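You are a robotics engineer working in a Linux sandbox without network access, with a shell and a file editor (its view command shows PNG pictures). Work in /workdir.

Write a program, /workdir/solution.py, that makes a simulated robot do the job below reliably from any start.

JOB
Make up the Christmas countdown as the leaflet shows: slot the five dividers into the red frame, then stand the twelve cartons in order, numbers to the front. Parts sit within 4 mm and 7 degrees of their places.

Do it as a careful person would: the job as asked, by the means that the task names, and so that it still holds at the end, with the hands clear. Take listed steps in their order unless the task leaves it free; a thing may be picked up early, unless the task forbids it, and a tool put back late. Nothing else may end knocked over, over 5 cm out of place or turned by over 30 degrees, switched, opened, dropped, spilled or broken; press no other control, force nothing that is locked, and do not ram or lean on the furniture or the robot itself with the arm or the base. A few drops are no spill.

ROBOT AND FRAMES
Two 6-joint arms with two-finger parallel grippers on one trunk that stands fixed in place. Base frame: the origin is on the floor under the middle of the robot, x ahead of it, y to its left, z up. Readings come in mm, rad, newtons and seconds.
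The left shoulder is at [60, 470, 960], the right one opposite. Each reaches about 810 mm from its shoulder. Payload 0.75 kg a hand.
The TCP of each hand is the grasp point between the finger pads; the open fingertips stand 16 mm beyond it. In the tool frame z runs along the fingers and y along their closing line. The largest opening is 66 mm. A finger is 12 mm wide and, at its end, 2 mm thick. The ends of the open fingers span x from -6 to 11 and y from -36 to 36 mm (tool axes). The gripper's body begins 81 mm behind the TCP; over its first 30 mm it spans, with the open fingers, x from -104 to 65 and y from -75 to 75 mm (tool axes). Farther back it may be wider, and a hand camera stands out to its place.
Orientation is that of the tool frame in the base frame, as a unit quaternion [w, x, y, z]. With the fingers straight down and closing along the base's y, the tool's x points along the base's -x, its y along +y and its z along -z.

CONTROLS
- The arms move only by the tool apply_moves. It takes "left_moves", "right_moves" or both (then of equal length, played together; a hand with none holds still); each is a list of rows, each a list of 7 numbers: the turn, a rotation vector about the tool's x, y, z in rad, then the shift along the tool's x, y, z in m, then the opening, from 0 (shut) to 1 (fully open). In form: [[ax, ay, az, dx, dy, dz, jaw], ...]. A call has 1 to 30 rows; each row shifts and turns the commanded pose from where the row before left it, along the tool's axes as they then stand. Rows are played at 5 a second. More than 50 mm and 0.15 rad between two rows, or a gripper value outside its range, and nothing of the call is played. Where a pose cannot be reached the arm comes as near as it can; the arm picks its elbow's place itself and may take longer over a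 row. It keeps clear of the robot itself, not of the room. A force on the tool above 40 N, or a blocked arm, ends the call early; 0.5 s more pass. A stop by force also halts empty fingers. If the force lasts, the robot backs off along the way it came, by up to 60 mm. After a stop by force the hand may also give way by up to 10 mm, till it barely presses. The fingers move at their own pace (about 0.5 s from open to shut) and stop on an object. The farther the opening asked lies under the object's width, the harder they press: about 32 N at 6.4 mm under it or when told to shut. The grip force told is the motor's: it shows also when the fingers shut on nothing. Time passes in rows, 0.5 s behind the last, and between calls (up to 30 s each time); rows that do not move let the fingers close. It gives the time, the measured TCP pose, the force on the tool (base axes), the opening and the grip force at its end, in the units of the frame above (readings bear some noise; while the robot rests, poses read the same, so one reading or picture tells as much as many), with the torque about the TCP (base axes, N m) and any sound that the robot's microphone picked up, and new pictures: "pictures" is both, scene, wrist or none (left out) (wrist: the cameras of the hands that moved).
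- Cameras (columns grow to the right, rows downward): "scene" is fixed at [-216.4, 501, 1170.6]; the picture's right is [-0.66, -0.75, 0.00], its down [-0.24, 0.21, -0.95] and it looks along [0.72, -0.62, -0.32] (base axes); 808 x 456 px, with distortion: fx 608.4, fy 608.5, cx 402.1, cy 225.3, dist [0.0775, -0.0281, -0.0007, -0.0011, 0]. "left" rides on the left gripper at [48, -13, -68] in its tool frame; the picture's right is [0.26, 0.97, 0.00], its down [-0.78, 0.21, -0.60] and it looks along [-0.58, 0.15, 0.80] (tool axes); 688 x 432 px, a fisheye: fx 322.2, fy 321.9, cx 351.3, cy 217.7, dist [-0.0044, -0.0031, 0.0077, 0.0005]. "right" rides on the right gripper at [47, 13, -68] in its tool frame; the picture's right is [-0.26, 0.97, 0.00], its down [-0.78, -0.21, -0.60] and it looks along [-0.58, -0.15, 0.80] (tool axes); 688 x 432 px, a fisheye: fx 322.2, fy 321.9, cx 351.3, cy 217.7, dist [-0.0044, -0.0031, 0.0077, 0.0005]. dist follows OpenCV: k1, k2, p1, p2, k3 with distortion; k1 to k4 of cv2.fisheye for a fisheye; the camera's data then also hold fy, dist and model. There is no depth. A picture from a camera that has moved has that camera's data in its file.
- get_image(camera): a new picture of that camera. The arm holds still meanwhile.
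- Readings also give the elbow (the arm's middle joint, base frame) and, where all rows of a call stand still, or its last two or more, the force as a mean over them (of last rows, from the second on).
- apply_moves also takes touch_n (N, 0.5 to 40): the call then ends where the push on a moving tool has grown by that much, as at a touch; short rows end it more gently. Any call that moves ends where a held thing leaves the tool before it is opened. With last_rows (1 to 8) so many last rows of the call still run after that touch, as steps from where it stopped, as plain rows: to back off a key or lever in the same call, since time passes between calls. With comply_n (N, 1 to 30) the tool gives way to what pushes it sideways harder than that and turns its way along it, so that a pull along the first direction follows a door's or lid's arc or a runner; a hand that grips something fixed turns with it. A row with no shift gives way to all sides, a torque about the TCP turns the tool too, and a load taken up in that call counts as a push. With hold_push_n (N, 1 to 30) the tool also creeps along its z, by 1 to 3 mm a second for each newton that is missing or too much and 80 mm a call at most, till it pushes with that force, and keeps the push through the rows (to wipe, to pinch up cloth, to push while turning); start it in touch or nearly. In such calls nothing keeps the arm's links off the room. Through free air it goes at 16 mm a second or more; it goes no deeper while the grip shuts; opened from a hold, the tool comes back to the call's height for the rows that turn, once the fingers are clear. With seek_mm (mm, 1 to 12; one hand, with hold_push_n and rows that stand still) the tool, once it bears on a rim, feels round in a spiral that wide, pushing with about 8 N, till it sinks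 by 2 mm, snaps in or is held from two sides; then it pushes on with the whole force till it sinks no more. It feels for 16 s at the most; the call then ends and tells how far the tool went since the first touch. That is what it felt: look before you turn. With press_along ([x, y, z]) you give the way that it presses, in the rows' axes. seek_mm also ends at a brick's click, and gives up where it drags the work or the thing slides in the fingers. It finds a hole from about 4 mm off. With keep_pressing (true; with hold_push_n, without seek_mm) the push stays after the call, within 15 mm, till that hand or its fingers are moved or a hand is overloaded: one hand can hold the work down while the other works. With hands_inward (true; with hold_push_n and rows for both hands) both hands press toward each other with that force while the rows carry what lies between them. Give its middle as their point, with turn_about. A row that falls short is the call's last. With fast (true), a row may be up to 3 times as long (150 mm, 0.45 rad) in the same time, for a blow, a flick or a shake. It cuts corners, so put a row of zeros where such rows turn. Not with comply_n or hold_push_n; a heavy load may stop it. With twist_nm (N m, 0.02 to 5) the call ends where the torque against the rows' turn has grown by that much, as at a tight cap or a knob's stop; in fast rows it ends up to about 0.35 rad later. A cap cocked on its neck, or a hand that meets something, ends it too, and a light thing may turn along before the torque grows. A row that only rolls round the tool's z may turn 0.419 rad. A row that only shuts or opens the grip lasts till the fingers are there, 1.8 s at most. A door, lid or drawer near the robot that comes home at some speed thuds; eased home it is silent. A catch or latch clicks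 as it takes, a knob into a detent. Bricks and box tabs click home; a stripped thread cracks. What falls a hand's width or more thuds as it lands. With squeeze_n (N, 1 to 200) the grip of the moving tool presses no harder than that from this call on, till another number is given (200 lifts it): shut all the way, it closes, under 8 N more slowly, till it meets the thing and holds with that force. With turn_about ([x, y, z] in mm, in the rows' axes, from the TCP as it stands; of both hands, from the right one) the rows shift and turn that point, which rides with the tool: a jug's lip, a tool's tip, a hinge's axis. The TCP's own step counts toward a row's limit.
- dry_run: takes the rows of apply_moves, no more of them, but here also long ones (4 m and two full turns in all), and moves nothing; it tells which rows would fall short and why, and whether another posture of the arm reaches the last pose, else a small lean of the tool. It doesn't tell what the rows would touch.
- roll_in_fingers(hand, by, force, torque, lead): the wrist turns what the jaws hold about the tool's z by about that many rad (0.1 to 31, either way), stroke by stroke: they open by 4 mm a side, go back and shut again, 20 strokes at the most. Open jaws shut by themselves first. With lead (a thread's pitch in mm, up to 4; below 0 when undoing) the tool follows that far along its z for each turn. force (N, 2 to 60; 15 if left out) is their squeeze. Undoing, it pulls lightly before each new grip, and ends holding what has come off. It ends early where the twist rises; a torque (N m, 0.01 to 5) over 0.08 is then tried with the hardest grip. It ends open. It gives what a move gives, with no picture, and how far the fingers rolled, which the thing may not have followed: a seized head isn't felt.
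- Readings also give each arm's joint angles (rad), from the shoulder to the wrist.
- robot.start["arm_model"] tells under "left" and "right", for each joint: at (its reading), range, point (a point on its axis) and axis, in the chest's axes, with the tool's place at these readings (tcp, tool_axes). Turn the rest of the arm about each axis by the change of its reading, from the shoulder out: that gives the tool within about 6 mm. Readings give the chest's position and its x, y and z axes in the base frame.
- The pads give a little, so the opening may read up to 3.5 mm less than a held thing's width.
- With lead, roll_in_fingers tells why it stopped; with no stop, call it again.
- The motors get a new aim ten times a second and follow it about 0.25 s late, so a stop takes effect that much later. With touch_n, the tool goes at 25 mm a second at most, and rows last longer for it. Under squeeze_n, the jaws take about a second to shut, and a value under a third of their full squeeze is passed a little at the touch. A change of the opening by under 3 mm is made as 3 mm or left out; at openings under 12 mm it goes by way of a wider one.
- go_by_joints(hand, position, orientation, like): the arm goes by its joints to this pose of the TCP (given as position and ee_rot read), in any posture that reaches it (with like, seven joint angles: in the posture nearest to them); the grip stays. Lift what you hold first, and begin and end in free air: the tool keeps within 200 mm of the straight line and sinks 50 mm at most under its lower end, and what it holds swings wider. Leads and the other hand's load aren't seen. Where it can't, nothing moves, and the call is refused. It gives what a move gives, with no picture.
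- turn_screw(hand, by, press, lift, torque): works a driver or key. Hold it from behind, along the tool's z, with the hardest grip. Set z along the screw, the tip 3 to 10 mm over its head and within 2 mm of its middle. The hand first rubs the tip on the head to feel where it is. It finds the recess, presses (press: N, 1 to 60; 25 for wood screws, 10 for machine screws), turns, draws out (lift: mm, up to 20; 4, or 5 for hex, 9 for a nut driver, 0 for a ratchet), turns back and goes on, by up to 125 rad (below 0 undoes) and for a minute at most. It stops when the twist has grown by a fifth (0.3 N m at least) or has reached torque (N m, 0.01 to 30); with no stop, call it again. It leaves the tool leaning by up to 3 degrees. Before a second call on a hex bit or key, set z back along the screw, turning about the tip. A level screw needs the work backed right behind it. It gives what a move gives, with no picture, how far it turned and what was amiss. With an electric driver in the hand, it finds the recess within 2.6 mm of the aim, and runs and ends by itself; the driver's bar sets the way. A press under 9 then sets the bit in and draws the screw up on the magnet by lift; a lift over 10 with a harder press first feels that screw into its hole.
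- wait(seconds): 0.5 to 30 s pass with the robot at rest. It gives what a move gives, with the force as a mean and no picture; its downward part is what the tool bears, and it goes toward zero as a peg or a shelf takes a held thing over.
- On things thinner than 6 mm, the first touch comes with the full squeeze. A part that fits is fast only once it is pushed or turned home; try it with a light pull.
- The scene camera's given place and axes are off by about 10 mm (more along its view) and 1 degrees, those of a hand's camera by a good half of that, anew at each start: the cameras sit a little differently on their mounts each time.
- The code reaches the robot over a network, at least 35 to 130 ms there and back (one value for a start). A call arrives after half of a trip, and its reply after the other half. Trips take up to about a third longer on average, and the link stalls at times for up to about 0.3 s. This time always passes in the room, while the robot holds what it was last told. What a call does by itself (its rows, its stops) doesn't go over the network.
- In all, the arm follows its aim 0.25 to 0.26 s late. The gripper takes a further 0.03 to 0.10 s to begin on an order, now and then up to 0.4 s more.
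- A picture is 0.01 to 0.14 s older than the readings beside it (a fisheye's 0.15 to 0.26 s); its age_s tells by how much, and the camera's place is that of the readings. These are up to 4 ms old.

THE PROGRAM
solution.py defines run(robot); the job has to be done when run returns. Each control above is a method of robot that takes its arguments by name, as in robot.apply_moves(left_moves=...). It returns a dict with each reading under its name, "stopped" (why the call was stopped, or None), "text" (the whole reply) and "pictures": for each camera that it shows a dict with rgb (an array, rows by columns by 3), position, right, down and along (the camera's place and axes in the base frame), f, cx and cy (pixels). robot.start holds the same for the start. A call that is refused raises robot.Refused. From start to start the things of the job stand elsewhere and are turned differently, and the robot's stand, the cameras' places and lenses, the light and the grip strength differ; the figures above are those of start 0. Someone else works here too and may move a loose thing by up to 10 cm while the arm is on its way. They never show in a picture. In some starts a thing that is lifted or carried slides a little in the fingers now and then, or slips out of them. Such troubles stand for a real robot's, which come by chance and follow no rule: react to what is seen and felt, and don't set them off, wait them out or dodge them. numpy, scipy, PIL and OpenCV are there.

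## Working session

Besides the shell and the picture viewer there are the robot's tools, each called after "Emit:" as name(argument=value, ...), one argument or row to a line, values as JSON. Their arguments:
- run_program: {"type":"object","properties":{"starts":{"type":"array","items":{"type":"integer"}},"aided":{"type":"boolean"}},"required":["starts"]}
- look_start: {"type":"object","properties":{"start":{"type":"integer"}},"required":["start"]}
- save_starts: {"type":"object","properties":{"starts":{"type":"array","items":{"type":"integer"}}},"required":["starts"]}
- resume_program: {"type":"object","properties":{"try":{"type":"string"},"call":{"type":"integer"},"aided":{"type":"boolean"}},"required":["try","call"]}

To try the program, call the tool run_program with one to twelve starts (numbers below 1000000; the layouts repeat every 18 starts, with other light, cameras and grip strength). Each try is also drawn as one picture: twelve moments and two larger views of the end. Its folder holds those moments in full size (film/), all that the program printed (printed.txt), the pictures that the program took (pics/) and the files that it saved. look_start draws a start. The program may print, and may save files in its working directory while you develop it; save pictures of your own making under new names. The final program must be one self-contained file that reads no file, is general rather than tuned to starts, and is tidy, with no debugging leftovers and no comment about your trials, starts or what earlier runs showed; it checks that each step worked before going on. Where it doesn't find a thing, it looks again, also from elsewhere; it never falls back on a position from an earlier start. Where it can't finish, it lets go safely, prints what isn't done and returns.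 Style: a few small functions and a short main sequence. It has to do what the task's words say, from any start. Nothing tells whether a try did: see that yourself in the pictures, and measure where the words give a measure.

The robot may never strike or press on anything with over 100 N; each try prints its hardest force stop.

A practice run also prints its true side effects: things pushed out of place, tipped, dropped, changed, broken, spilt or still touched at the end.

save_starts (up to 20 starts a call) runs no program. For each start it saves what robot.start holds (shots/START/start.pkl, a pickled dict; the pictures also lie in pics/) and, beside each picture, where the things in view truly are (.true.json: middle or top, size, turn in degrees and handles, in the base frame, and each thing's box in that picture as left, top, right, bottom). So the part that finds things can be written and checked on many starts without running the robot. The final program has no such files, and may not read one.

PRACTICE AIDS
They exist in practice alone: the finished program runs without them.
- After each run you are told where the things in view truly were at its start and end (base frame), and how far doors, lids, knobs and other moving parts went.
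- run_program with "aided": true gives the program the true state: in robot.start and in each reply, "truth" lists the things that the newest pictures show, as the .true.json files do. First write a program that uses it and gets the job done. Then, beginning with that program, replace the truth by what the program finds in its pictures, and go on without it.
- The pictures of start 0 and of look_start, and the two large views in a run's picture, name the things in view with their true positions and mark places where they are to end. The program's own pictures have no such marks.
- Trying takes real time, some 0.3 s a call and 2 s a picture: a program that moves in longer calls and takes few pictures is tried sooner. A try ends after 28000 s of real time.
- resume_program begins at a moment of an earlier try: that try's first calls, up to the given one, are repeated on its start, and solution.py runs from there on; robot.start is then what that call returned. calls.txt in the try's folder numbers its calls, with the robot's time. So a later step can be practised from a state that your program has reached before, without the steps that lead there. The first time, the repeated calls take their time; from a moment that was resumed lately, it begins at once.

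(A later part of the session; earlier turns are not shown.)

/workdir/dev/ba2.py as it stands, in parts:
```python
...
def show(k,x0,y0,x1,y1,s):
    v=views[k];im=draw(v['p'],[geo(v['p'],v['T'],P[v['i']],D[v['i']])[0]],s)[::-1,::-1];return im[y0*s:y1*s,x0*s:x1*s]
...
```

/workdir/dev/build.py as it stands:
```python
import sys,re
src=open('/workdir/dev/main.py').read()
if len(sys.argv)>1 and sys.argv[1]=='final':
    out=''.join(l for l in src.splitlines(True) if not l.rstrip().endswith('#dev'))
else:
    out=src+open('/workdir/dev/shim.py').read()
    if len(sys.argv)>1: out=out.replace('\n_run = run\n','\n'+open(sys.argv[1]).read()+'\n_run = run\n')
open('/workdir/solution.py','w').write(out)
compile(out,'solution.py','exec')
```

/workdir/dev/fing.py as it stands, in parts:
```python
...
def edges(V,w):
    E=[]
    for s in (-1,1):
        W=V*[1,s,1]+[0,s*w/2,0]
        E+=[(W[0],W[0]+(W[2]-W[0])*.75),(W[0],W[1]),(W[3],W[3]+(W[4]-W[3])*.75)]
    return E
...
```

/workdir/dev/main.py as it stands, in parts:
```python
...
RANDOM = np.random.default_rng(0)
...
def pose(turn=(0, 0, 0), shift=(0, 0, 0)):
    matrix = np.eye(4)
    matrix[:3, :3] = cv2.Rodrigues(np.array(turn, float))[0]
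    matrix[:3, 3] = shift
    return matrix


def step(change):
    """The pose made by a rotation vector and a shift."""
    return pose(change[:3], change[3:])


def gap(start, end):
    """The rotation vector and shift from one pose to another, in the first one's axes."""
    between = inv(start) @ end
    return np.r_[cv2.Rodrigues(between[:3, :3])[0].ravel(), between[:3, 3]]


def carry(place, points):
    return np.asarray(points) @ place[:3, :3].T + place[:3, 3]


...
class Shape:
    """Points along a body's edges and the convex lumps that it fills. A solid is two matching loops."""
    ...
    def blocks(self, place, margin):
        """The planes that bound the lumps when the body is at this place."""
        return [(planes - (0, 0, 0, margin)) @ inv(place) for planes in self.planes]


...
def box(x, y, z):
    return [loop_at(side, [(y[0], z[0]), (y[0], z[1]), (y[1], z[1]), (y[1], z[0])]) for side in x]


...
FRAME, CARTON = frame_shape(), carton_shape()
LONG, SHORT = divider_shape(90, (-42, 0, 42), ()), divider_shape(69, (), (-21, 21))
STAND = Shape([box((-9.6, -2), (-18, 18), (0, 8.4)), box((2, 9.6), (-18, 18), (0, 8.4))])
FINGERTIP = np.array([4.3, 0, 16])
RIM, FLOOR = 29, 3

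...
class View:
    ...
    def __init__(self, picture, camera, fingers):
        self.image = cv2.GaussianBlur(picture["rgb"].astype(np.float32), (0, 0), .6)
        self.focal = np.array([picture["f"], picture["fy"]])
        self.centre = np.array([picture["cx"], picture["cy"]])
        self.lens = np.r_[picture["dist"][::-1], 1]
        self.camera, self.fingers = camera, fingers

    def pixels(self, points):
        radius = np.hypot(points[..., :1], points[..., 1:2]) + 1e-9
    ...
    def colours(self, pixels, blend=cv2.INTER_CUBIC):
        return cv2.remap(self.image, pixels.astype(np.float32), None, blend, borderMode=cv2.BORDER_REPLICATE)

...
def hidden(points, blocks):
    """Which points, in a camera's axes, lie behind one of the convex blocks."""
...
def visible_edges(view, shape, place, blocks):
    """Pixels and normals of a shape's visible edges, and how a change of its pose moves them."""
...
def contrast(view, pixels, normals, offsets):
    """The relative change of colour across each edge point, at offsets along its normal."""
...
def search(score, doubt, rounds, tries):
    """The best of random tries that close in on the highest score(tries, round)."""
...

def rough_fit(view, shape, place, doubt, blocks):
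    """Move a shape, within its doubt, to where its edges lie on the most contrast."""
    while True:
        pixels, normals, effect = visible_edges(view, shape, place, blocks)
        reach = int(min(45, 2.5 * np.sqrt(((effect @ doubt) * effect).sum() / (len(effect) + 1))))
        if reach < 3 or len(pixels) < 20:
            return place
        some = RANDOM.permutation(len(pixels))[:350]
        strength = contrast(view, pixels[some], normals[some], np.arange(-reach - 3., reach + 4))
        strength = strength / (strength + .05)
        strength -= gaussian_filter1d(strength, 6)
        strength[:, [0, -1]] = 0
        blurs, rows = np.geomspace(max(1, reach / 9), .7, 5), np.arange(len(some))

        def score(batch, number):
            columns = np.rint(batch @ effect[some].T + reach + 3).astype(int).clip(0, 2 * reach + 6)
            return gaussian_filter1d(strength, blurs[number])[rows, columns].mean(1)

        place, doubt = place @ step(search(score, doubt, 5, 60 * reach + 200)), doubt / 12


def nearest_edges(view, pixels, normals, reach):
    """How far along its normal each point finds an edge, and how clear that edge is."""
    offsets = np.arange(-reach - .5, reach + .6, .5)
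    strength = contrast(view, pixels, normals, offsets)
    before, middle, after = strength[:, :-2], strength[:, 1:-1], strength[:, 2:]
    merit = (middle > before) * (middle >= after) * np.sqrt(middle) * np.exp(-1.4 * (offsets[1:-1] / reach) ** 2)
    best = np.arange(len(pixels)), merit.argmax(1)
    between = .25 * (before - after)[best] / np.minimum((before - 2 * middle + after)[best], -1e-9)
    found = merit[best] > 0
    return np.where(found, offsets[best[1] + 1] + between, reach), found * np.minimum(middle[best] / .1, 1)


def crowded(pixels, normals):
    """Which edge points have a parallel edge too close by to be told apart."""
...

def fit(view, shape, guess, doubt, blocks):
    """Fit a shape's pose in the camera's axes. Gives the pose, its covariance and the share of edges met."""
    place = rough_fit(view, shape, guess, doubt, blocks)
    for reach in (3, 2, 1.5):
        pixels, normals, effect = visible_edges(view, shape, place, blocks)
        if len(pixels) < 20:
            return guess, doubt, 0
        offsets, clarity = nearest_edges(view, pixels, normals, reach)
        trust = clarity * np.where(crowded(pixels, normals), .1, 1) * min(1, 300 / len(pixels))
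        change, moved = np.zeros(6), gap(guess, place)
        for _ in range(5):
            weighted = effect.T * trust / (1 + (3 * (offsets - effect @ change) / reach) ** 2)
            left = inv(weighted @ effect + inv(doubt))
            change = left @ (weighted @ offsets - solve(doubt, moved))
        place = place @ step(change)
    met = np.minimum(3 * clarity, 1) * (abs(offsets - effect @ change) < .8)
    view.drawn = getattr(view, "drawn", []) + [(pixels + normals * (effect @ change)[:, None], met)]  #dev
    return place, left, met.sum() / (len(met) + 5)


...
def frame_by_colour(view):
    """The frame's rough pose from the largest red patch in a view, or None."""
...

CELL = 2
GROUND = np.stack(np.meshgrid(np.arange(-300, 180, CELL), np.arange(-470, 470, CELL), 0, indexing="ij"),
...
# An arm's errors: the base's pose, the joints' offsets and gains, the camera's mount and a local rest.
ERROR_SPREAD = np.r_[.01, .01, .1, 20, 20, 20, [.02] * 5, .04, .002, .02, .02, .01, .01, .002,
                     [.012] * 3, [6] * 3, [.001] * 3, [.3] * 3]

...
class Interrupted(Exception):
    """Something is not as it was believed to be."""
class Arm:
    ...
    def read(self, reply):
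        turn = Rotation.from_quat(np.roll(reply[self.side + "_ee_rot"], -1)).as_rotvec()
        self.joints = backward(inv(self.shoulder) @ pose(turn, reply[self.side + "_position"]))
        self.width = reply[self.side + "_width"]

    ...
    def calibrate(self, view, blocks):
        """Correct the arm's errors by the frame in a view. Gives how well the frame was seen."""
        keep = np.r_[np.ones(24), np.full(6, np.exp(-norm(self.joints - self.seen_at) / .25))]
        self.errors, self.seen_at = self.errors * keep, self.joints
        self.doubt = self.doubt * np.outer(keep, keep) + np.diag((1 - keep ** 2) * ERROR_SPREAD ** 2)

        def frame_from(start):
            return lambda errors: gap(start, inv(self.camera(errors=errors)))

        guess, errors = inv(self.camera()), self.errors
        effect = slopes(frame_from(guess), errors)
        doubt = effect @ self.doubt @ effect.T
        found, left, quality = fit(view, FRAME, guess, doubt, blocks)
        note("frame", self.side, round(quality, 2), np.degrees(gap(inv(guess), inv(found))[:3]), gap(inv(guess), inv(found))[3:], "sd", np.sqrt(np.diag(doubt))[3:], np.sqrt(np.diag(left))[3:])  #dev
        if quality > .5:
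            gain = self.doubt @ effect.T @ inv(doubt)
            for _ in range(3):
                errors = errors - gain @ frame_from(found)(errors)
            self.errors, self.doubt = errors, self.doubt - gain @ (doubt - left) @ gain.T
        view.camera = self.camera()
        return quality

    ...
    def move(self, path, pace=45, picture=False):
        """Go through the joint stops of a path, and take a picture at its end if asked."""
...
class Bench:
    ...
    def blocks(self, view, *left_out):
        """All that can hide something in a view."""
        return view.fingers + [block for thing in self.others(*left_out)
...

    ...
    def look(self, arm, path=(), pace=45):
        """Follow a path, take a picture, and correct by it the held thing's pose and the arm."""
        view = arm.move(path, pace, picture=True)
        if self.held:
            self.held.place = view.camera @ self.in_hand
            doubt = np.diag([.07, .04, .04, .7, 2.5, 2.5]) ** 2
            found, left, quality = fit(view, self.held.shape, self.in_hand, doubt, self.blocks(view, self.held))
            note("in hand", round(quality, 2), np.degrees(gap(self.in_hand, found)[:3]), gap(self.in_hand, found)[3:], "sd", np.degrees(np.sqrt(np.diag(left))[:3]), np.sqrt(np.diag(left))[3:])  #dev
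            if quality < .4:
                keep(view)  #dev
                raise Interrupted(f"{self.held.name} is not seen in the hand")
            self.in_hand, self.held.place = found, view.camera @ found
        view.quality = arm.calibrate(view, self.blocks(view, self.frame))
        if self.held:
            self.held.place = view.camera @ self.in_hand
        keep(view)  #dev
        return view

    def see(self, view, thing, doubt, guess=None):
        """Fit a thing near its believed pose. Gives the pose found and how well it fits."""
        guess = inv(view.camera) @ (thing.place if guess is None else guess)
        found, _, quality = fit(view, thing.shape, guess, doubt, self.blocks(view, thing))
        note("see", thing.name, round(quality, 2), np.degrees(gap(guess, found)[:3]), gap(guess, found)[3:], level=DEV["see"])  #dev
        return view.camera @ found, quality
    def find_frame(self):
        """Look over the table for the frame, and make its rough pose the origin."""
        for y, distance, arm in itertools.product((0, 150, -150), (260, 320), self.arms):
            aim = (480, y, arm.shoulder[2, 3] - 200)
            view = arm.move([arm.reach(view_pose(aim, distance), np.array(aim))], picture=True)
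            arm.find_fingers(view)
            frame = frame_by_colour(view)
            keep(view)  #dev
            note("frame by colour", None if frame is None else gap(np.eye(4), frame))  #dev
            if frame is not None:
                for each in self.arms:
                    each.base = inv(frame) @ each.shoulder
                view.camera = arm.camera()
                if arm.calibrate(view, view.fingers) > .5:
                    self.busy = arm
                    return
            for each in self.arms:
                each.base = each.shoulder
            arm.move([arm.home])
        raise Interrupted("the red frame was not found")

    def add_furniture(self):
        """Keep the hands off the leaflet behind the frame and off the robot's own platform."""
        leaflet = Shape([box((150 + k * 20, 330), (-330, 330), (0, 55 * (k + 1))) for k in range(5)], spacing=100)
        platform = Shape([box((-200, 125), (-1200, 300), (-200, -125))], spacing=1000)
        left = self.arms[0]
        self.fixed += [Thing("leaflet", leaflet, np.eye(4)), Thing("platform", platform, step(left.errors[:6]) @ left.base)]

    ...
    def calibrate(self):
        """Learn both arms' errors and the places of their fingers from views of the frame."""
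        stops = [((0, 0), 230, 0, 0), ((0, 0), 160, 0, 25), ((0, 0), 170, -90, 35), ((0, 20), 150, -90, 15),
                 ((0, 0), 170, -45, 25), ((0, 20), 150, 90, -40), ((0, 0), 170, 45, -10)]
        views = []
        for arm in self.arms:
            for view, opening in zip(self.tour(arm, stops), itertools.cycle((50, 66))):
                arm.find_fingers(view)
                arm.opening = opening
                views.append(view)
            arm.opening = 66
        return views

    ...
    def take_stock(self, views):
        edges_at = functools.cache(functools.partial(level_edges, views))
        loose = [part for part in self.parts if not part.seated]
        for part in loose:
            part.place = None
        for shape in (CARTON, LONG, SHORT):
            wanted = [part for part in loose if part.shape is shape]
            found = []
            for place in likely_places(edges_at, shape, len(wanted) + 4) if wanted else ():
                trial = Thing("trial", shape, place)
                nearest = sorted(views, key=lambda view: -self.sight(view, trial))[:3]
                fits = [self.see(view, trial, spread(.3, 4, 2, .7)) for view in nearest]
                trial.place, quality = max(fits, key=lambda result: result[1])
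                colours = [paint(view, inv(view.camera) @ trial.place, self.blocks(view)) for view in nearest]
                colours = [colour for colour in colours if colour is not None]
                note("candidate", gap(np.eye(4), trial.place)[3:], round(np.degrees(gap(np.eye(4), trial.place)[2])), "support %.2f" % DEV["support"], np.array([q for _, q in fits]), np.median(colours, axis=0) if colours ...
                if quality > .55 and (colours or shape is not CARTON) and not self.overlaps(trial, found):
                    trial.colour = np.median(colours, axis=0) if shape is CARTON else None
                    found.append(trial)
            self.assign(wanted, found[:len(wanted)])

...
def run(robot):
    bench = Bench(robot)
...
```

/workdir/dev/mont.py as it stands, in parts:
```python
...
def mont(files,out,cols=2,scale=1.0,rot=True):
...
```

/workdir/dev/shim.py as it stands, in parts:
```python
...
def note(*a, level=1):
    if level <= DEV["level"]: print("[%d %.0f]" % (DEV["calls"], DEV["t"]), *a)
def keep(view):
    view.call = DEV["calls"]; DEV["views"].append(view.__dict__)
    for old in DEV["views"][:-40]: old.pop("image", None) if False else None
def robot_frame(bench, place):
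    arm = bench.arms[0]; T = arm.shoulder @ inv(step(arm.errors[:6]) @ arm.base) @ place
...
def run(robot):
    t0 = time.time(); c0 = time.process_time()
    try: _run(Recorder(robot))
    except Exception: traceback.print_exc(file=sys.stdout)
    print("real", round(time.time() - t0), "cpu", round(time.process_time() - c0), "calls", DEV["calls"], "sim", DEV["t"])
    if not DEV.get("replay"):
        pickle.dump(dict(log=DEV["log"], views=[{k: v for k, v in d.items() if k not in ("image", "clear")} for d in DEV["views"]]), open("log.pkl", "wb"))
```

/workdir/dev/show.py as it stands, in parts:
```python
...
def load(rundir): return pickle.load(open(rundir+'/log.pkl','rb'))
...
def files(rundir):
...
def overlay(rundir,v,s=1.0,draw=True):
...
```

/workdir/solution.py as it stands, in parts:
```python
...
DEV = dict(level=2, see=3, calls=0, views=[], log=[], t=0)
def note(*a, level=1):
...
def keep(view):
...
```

View /workdir/dev/a.png

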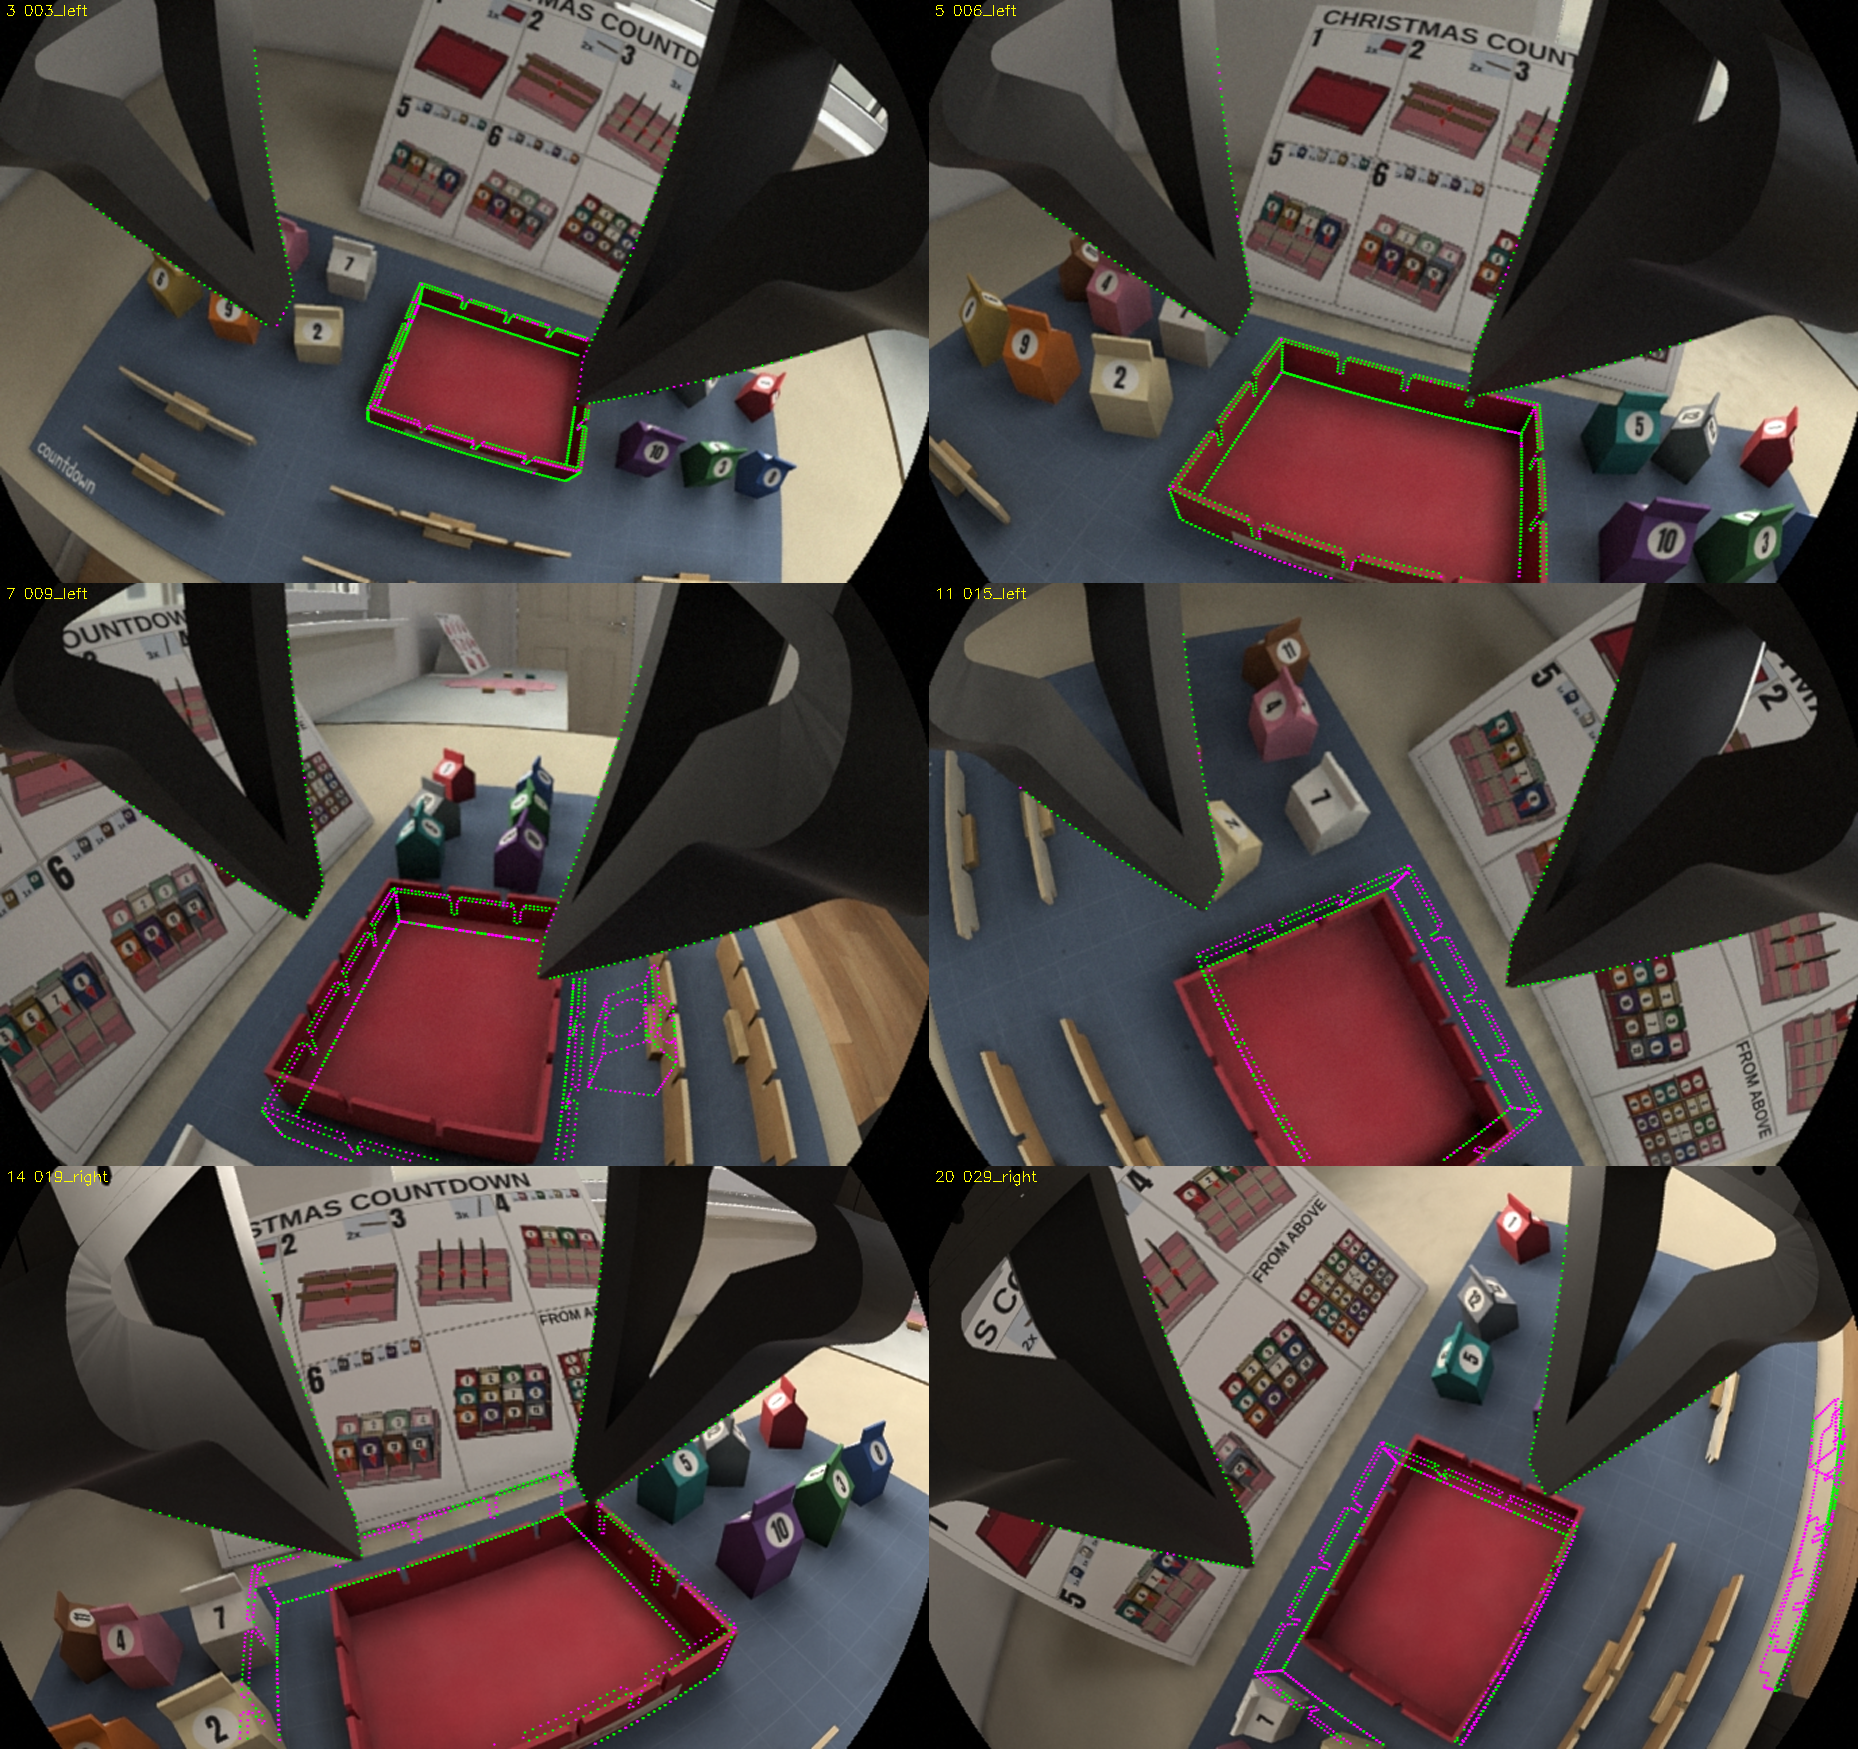

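```bash
cd /workdir/dev && cat > replay.py <<'E'
import sys,glob,cv2,numpy as np,pickle,importlib.util
import show
class Replay:
    Refused=Exception
    def __init__(s,n,exact=False):
        s.dir=glob.glob(f'/workdir/runs/{int(n):03d}_*')[0]; s.log=show.load(s.dir)['log']; s.i=0; s.start=s.log[0][2]; s.exact=exact
    def get(s):
        r=dict(s.log[s.i][2])
        if r.get('pictures'): r['pictures']={k:dict(p,rgb=cv2.imread(show.files(s.dir)[s.i])[:,:,::-1]) for k,p in r['pictures'].items()}
        return r
    def go_by_joints(s,**k): s.i+=1; return s.get()
    def apply_moves(s,**k):
        if s.exact: s.i+=1; return s.get()
        if k.get('pictures'):
            s.i+=1
            while not s.log[s.i][2].get('pictures'): s.i+=1
            s.mod.DEV['calls']=s.i-1
            return s.get()
        return s.log[max(s.i,2)][2]
def module():
    spec=importlib.util.spec_from_file_location('sol','/workdir/solution.py');m=importlib.util.module_from_spec(spec);spec.loader.exec_module(m);m.DEV['replay']=True;return m
if __name__=='__main__':
    m=module();m.DEV['level']=1;r=Replay(sys.argv[1],'exact' in sys.argv);r.mod=m;m.run(r)
    calls=[int(a) for a in sys.argv[2:] if a.isdigit()]
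    if calls:
        V={v['call']:v for v in m.DEV['views']}
        show.mont([show.overlay(r.dir,V[c],1.35) for c in calls],'/workdir/dev/a.png',2,1,False)
E
python - <<'E'
s=open('main.py').read()
a=s.index('def rough_fit'); b=s.index('def nearest_edges')
s=s[:a]+'''def scatter(effect, doubt):
    """By how many pixels a pose's doubt moves the edges."""
    return np.sqrt(((effect @ doubt) * effect).sum() / (len(effect) + 1))


def narrowed(effect, doubt, pixels):
    """A pose's doubt once its edges are known to lie within so many pixels."""
    return inv(inv(doubt) + 6 * effect.T @ effect / ((len(effect) + 1) * pixels ** 2))


def rough_fit(view, shape, place, doubt, blocks):
    """Move a shape, within its doubt, to where its edges lie on the most contrast."""
    for _ in range(3):
        pixels, normals, effect = visible_edges(view, shape, place, blocks)
        reach = int(min(40, 2.5 * scatter(effect, doubt)))
        if reach < 3 or len(pixels) < 20:
            break
        some = RANDOM.permutation(len(pixels))[:350]
        strength = contrast(view, pixels[some], normals[some], np.arange(-reach - 3., reach + 4))
        strength = strength ** 2 / (strength ** 2 + .06 ** 2)
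        strength -= gaussian_filter1d(strength, 6)
        strength[:, [0, -1]] = 0
        blurs, rows = np.geomspace(max(1, reach / 9), .7, 5), np.arange(len(some))

        def score(batch, number):
            columns = np.rint(batch @ effect[some].T + reach + 3).astype(int).clip(0, 2 * reach + 6)
            return gaussian_filter1d(strength, blurs[number])[rows, columns].mean(1)

        place, doubt = place @ step(search(score, doubt, 5, 60 * reach + 200)), narrowed(effect, doubt, reach / 8)
    return place


def red_patch(view):
    """Rays through the clear part of a view, and which of them meet its largest red patch."""
    hue, saturation, _ = cv2.split(cv2.cvtColor(view.image[::4, ::4], cv2.COLOR_RGB2HSV))
    red = (abs((hue + 190) % 360 - 180) < 22) & (saturation > .45) & (view.clear > 0)
    _, labels, stats, _ = cv2.connectedComponentsWithStats(red.astype(np.uint8))
    largest = labels == np.r_[0, stats[1:, cv2.CC_STAT_AREA]].argmax()
    return view.rays(4 * np.argwhere(view.clear > 0)[::3, ::-1]), (largest & red)[view.clear > 0][::3]


def colour_fit(view, place, doubt):
    """Move the frame, within its doubt, till its outline covers the red patch."""
    rays, patch = red_patch(view)

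    def score(batch, _):
        return np.array([(hidden(2000 * rays, FRAME_HULL.blocks(place @ step(change), 0)) == patch).mean()
                         - 1e-4 * change @ solve(doubt, change) for change in batch])

    return place @ step(search(score, doubt, 9, 250))


'''+s[b:]
a=s.index('def fit(view'); b=s.index('CELL = 2')
s=s[:a]+'''def agreement(view, pixels, normals):
    """From 0 to 1, how plainly the picture has an edge of the right direction at each point."""
    across, along = (((view.colours((pixels + way)[None]) - view.colours((pixels - way)[None]))[0] ** 2).sum(1)
                     for way in (normals, normals[:, ::-1] * (1, -1)))
    return ((across - 2 * along) / (across + along + view.grain)).clip(0)


def fit(view, shape, guess, doubt, blocks):
    """Fit a shape's pose in the camera's axes. Gives the pose, its covariance and the share of edges met."""
    place, left, effect = guess, doubt, visible_edges(view, shape, guess, blocks)[2]
    if shape is FRAME and scatter(effect, doubt) > 4:
        place, left = colour_fit(view, guess, doubt), narrowed(effect, doubt, 3)
    place = rough_fit(view, shape, place, left, blocks)
    for reach in (3, 2, 1.5):
        pixels, normals, effect = visible_edges(view, shape, place, blocks)
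        if len(pixels) < 20:
            return guess, doubt, 0
        offsets, clarity = nearest_edges(view, pixels, normals, reach)
        plain = np.where(crowded(pixels, normals), .15, 1)
        trust = clarity * plain * min(1, 300 / len(pixels))
        change, moved = np.zeros(6), gap(guess, place)
        for _ in range(5):
            weighted = effect.T * trust / (1 + (3 * (offsets - effect @ change) / reach) ** 2)
            left = inv(weighted @ effect + inv(doubt))
            change = left @ (weighted @ offsets - solve(doubt, moved))
        place = place @ step(change)
    met = agreement(view, pixels + normals * offsets[:, None], normals) * (abs(offsets - effect @ change) < .8)
    view.drawn = getattr(view, "drawn", []) + [(pixels + normals * (effect @ change)[:, None], met)]  #dev
    return place, left, met @ plain / (plain.sum() + 5)


# ---------------------------------------------------------------- finding things

'''+s[b:]
s=s.replace('''        self.camera, self.fingers = camera, fingers
''','''        self.camera, self.fingers = camera, fingers
        self.grain = 6 * np.median(((self.image[::5, 152:-150] - self.image[::5, 150:-152]) ** 2).sum(2)) + 10
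''')
s=s.replace('''STAND = Shape(''','''FRAME_HULL = Shape([box((-64.6, 64.6), (-85.6, 85.6), (0, 29))])
STAND = Shape(''')
s=s.replace('''ERROR_SPREAD = np.r_[.01, .01, .1, 20, 20, 20, [.02] * 5, .04, .002, .02, .02, .01, .01, .002,
                     [.012] * 3, [6] * 3, [.001] * 3, [.3] * 3]''','''ERROR_SPREAD = np.r_[.01, .01, .1, 30, 30, 30, [.03] * 5, .05, .003, .02, .02, .02, .02, .003,
                     [.015] * 3, [6] * 3, [.0012] * 3, [.4] * 3]''')
a=s.index('            frame = frame_by_colour(view)'); b=s.index('    def add_furniture')
s=s[:a]+'''            keep(view)  #dev
            rays, patch = red_patch(view)
            if patch.sum() > 130:
                away = view.focal[0] * np.sqrt(FRAME_AREA / (48 * patch.sum()))
                arm.base = pose(shift=(0, 0, RIM / 2) - carry(view.camera, away * rays[patch].mean(0))) @ arm.shoulder
                note("frame by colour", (arm.shoulder @ inv(arm.base))[:3, 3])  #dev
                if arm.calibrate(view, view.fingers) > .45:
                    self.busy = arm
                    return
                arm.base = arm.shoulder
            arm.move([arm.home])
        raise Interrupted("the red frame was not found")

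'''+s[b:]
s=s.replace("RIM, FLOOR = 29, 3","RIM, FLOOR, FRAME_AREA = 29, 3, 23000")
s=s.replace('''        for arm in self.arms:
            for view, opening in''','''        first = self.busy
        for arm in sorted(self.arms, key=lambda arm: arm is not first):
            if arm is not first:
                arm.base = step(first.errors[:6]) @ first.base @ inv(first.shoulder) @ arm.shoulder
            for view, opening in''')
s=s.replace("        if quality > .5:\n            gain","        if quality > .45:\n            gain")
s=s.replace("if quality > .55 and","if quality > .4 and")
open('main.py','w').write(s)
E
python build.py && python replay.py 7 7 11 14 20 23 33 | cut -c1-190
```

```text
[3 8] fingers left 66.0 0.73 [ 0.22  0.1  -0.05] [ 2.79  4.68 -6.23] [0.07 0.05 0.17]
[3 8] frame by colour [578.81   3.53 730.69]
[3 8] frame left 0.71 [ 2.96 -1.2  -1.73] [16.78 10.18 22.54] sd [38.63 40.49 40.68] [0.47 0.31 0.92]
[4 10] frame left 0.56 [-0.92  0.56  0.  ] [-2.33 -2.81  2.49] sd [2.21 4.8  2.29] [0.23 0.15 0.46]
[4 10] fingers left 66.0 0.78 [ 0.23  0.08 -0.07] [ 2.76  4.65 -6.21] [0.05 0.04 0.13]
[5 12] frame left 0.69 [ 1.04 -0.28 -0.25] [ 5.75  3.44 -1.42] sd [2.57 2.25 2.95] [0.17 0.1  0.19]
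[5 12] fingers left 50.1 0.77 [ 0.24  0.06 -0.07] [ 2.72  4.7  -6.16] [0.05 0.04 0.12]
[6 17] frame left 0.69 [-0.16 -0.44 -0.05] [ -9.16  -9.93 -19.72] sd [9.81 6.67 5.16] [0.1  0.24 0.22]
[6 17] fingers left 66.0 0.87 [ 0.27  0.04 -0.02] [ 2.79  4.76 -6.29] [0.04 0.04 0.11]
[7 19] frame left 0.73 [0.01 0.04 0.25] [-0.28  0.25  0.57] sd [0.95 1.04 0.67] [0.13 0.16 0.25]
[7 19] fingers left 50.1 0.82 [0.29 0.03 0.01] [ 2.77  4.8  -6.28] [0.05 0.04 0.11]
[8 22] frame left 0.66 [ 0.07 -0.05  0.08] [ 0.8  -0.68 -2.01] sd [1.48 1.86 2.01] [0.19 0.18 0.29]
[8 22] fingers left 66.0 0.73 [0.32 0.04 0.03] [ 2.8   4.79 -6.29] [0.04 0.04 0.11]
[10 30] frame left 0.7 [0.96 0.15 1.02] [-3.23  5.78  3.1 ] sd [1.2  1.54 1.15] [0.14 0.15 0.3 ]
[10 30] fingers left 50.1 0.8 [0.33 0.04 0.03] [ 2.78  4.76 -6.12] [0.05 0.04 0.11]
[11 33] frame left 0.6 [0.   0.04 0.03] [0.18 0.59 0.39] sd [0.64 0.62 0.53] [0.13 0.11 0.27]
[11 33] fingers left 66.0 0.83 [0.31 0.05 0.  ] [ 2.78  4.69 -6.13] [0.04 0.04 0.1 ]
[13 43] frame right 0.75 [ 0.38  1.66 -0.86] [27.94  7.51 18.31] sd [37.85 38.64 40.92] [0.16 0.11 0.37]
[13 43] fingers right 66.0 0.86 [-0.22 -0.33  0.08] [ 1.19 -3.11 -1.96] [0.06 0.05 0.16]
[14 45] frame right 0.77 [0.06 0.13 0.43] [-0.17 -0.   -1.06] sd [3.49 3.12 3.53] [0.16 0.11 0.2 ]
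[14 45] fingers right 50.1 0.86 [-0.22 -0.36  0.06] [ 1.15 -3.14 -1.94] [0.06 0.04 0.13]
[15 50] frame right 0.73 [0.05 0.06 0.15] [ 3.28 -1.39 -0.75] sd [10.75  7.88  4.45] [0.12 0.39 0.32]
[15 50] fingers right 66.0 0.86 [-0.22 -0.38  0.08] [ 1.19 -3.11 -1.92] [0.05 0.04 0.11]
[16 53] frame right 0.77 [ 0.04 -0.08  0.01] [-0.67 -0.82 -0.92] sd [1.51 1.23 0.71] [0.12 0.18 0.27]
[16 53] fingers right 50.1 0.86 [-0.2  -0.39  0.07] [ 1.17 -3.12 -1.87] [0.05 0.04 0.12]
[17 56] frame right 0.8 [-0.    0.05 -0.02] [ 0.03  0.5  -0.36] sd [1.88 2.24 2.73] [0.18 0.12 0.3 ]
[17 56] fingers right 66.0 0.79 [-0.18 -0.4   0.08] [ 1.16 -3.18 -1.88] [0.05 0.04 0.11]
[19 63] frame right 0.61 [0.43 0.04 0.12] [0.12 1.76 0.41] sd [1.2  1.49 1.17] [0.14 0.19 0.36]
[19 63] fingers right 50.1 0.81 [-0.17 -0.4   0.09] [ 1.11 -3.11 -1.76] [0.05 0.04 0.12]
[20 66] frame right 0.77 [-0.06 -0.01  0.01] [-0.05  0.23  0.38] sd [0.74 0.71 0.66] [0.1  0.11 0.3 ]
[20 66] fingers right 66.0 0.84 [-0.17 -0.4   0.12] [ 1.11 -3.04 -1.77] [0.04 0.04 0.11]
[21 70] frame right 0.74 [ 0.06 -0.15 -0.13] [-0.94 -0.37  0.45] sd [1.11 1.7  1.14] [0.45 0.26 0.49]
[22 72] frame right 0.72 [ 0.02 -0.    0.06] [-0.29 -0.24  0.16] sd [1.7  1.1  1.03] [0.29 0.34 0.53]
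[23 74] frame right 0.77 [-0.04 -0.03  0.01] [-0.01  0.05 -0.35] sd [1.21 1.14 0.94] [0.18 0.32 0.43]
[24 77] frame right 0.77 [-0.   -0.05 -0.04] [ 0.1  -0.16  0.14] sd [0.66 0.64 0.57] [0.21 0.16 0.37]
[25 81] frame right 0.69 [-0.02  0.07 -0.03] [-0.16 -0.15 -0.07] sd [0.84 0.72 0.72] [0.21 0.34 0.37]
[26 83] frame right 0.66 [-0.09  0.04  0.  ] [-0.13 -0.24  0.04] sd [0.82 0.73 0.75] [0.29 0.47 0.42]
[27 85] frame right 0.78 [ 0.01 -0.04 -0.04] [ 0.16 -0.25 -0.32] sd [0.78 0.75 0.81] [0.25 0.33 0.4 ]
[29 94] frame left 0.68 [0.12 0.12 0.11] [ 1.13 -0.36  0.1 ] sd [0.85 1.07 0.91] [0.36 0.22 0.38]
[30 97] frame left 0.66 [ 0.04 -0.05  0.03] [ 0.37 -0.41 -0.42] sd [1.35 0.96 1.06] [0.26 0.37 0.46]
[31 99] frame left 0.65 [-0.07 -0.01  0.07] [0.46 0.45 0.34] sd [1.1  1.05 0.95] [0.23 0.39 0.53]
[32 102] frame left 0.69 [ 0.04 -0.03 -0.03] [ 0.23  0.13 -0.2 ] sd [0.65 0.64 0.55] [0.2  0.16 0.35]
[33 106] frame left 0.65 [ 0.   -0.01  0.04] [ 0.    0.19 -0.11] sd [0.83 0.67 0.76] [0.2  0.37 0.36]
[34 108] frame left 0.61 [0.05 0.05 0.02] [0.09 0.18 0.07] sd [0.78 0.7  0.75] [0.27 0.49 0.4 ]
[35 110] frame left 0.71 [ 0.08 -0.02  0.02] [-0.08 -0.12  0.09] sd [0.75 0.72 0.84] [0.25 0.34 0.39]
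[35 110] candidate [  60.08 -150.22   -0.03] 9 support 0.48 [0.68 0.68 0.73] [-1.57 -0.57 -0.56]
[35 110] candidate [ -24.8  -150.28   -0.24] -4 support 0.48 [0.69 0.72 0.74] [-0.83 -1.23 -0.58]
[35 110] candidate [  71.07 -312.11    0.02] 53 support 0.48 [0.67 0.67 0.67] [-0.27 -1.48 -1.29]
[35 110] candidate [ -24.76 -225.46   -0.43] 12 support 0.47 [0.58 0.58 0.71] [-1.15 -0.65 -1.  ]
[35 110] candidate [-14.24 148.47   0.48] 19 support 0.47 [0.73 0.58 0.67] [-0.06 -0.12 -0.3 ]
[35 110] candidate [-25.39 300.36   0.6 ] -14 support 0.47 [0.69 0.64 0.65] [-0.32 -0.51 -1.2 ]
[35 110] candidate [ 59.83 149.59   0.51] 5 support 0.46 [0.68 0.58 0.67] [-0.03 -0.02 -0.02]
[35 110] candidate [ -25.02 -300.56   -0.21] -7 support 0.46 [0.69 0.72 0.6 ] [-1.49 -1.04 -0.48]
[35 110] candidate [-25.17 225.11   0.84] 12 support 0.46 [0.71 0.67 0.65] [-0.13 -0.63 -1.26]
[35 110] candidate [  65.82 -212.3    -0.2 ] 52 support 0.45 [0.69 0.75 0.71] [-0.49 -0.46 -0.4 ]
[35 110] candidate [ 59.78 226.     0.62] -4 support 0.45 [0.65 0.69 0.61] [-0.11 -0.54 -0.36]
[35 110] candidate [ 78.12 286.48   0.1 ] -66 support 0.40 [0.53 0.49 0.62] [-0.54 -0.94 -1.43]
[35 110] candidate [-183.15  223.28   -0.  ] 0 support 0.38 [0.18 0.41 0.12] [-0.17 -0.26 -0.11]
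[35 110] candidate [-160.6    40.14   -0.24] 5 support 0.35 [0.17 0.15 0.14] [-0.11 -0.02 -0.02]
[35 110] candidate [-162.91    0.67    0.48] 2 support 0.34 [0.17 0.16 0.22] [-0.05 -0.04 -0.02]
[35 110] candidate [-149.08 -226.51   -0.06] 0 support 0.34 [0.15 0.12 0.22] [-0.17 -0.1  -0.05]
[35 110] assigned carton 1 (red) (array([ 666.3, -313.9,  746. ]), 54.5) 0.17
[35 110] assigned carton 2 (cream) (array([566. , 143.7, 746.9]), 21.1) 0.05
[35 110] assigned carton 3 (green) (array([ 567.7, -230.4,  745.2]), 14.3) 0.18
[35 110] assigned carton 4 (pink) (array([637.5, 223.6, 747.5]), -2.2) 0.07
[35 110] assigned carton 5 (teal) (array([ 650.1, -152.4,  746.2]), 11.0) 0.1
[35 110] assigned carton 6 (gold) (array([549.9, 295.1, 747.3]), -12.3) 0.17
[35 110] assigned carton 7 (white) (array([640. , 147.2, 747.3]), 6.4) 0.05
[35 110] assigned carton 8 (blue) (array([ 569.9, -305.5,  745.3]), -5.4) 0.07
[35 110] assigned carton 9 (orange) (array([552.6, 219.9, 747.4]), 14.1) 0.36
[35 110] assigned carton 10 (purple) (array([ 565.2, -155.3,  745.6]), -1.9) 0.2
[35 110] assigned carton 11 (brown) (array([653.8, 284.6, 747.2]), -63.7) 0.24
[35 110] assigned carton 12 (grey) (array([ 657.8, -214.3,  745.9]), 54.2) 0.18
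[35 110] candidate [-130.14   -0.29   -0.19] 0 support 0.61 [0.72 0.66 0.66] 
[35 110] candidate [-185.36    0.15    0.18] 0 support 0.60 [0.78 0.75 0.8 ] 
[35 110] candidate [-232.35 -246.85    0.03] 0 support 0.53 [0.68 0.43 0.41] 
[35 110] candidate [-231.13  209.16   -0.73] 0 support 0.50 [0.57 0.28 0.6 ] 
[35 110] candidate [-233.28 -148.62   -0.11] 0 support 0.47 [0.61 0.44 0.54] 
[35 110] candidate [-181.37  250.04   -0.26] 0 support 0.46 [0.52 0.57 0.41] 
[35 110] assigned long divider (array([455.1,  -8.8, 745.4]), 2.1) 22852.62
[35 110] assigned long divider (array([399.9, -10.2, 745.5]), 1.9) 27022.1
[35 110] candidate [-181.38  224.76   -0.07] 0 support 0.60 [0.8  0.67 0.55] 
[35 110] candidate [-141.16 -225.54    0.07] 0 support 0.59 [0.81 0.55 0.6 ] 
[35 110] candidate [-121.94  225.24   -0.01] 0 support 0.58 [0.75 0.82 0.57] 
[35 110] candidate [-129.78   -1.52   -0.05] 0 support 0.55 [0.   0.   0.37] 
[35 110] candidate [-186.44   -4.33   -0.03] 0 support 0.53 [0.   0.   0.45] 
[35 110] candidate [-232.33 -264.15    0.02] 0 support 0.51 [0.73 0.31 0.41] 
[35 110] candidate [-231.13  257.03   -0.47] 1 support 0.49 [0.59 0.31 0.59] 
[35 110] assigned short divider (array([455.9, 216.9, 746.1]), 2.0) 48455.89
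[35 110] assigned short divider (array([396.5, 214.5, 745.7]), 2.2) 83424.87
[35 110] assigned short divider (array([ 451.4, -234.3,  745.2]), 1.9) 53620.42
real 9 cpu 13 calls 35 sim 110.2
```

```bash
cd /workdir/dev && python - <<'E'
s=open('shim.py').read()
s=s.replace('''    if level <= DEV["level"]: print("[%d %.0f]" % (DEV["calls"], DEV["t"]), *a)''','''    if level <= DEV["level"]:
        if DEV.get("replay"): print("[%d %.0f]" % (DEV["calls"], DEV["t"]), *a)
        else:
            with open("notes.txt", "a") as f: print("[%d %.0f]" % (DEV["calls"], DEV["t"]), *a, file=f)''')
s=s.replace('''    for old in DEV["views"][:-40]: old.pop("image", None) if False else None
''','')
s=s.replace('''view.call = DEV["calls"]; DEV["views"].append(view.__dict__)''','''view.call = DEV["calls"]; view.__dict__.setdefault("drawn", []); DEV["views"].append(dict(call=view.call, drawn=view.drawn, camera=view.camera))''')
open('shim.py','w').write(s)
s=open('main.py').read()
s=s.replace('''    view.drawn = getattr(view, "drawn", []) + [(pixels + normals * (effect @ change)[:, None], met)]  #dev''','''    view.__dict__.setdefault("drawn", []).append(((pixels + normals * (effect @ change)[:, None]).astype(np.float32), met.astype(np.float16)))  #dev''')
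s=s.replace('''        if quality > .45:
            gain''','''        DEV.setdefault("fits", []).append(dict(side=self.side, call=DEV["calls"], joints=self.joints, found=found, info=inv(left) - inv(doubt), quality=quality, ways=self.ways.copy(), base=self.base))  #dev
        if quality > .45:
            gain''')
open('main.py','w').write(s)
s=open('shim.py').read()
s=s.replace('''pickle.dump(dict(log=DEV["log"],''','''pickle.dump(dict(log=DEV["log"], fits=DEV.get("fits"),''')
open('shim.py','w').write(s)
E
python build.py
```

```text
(no output)
```

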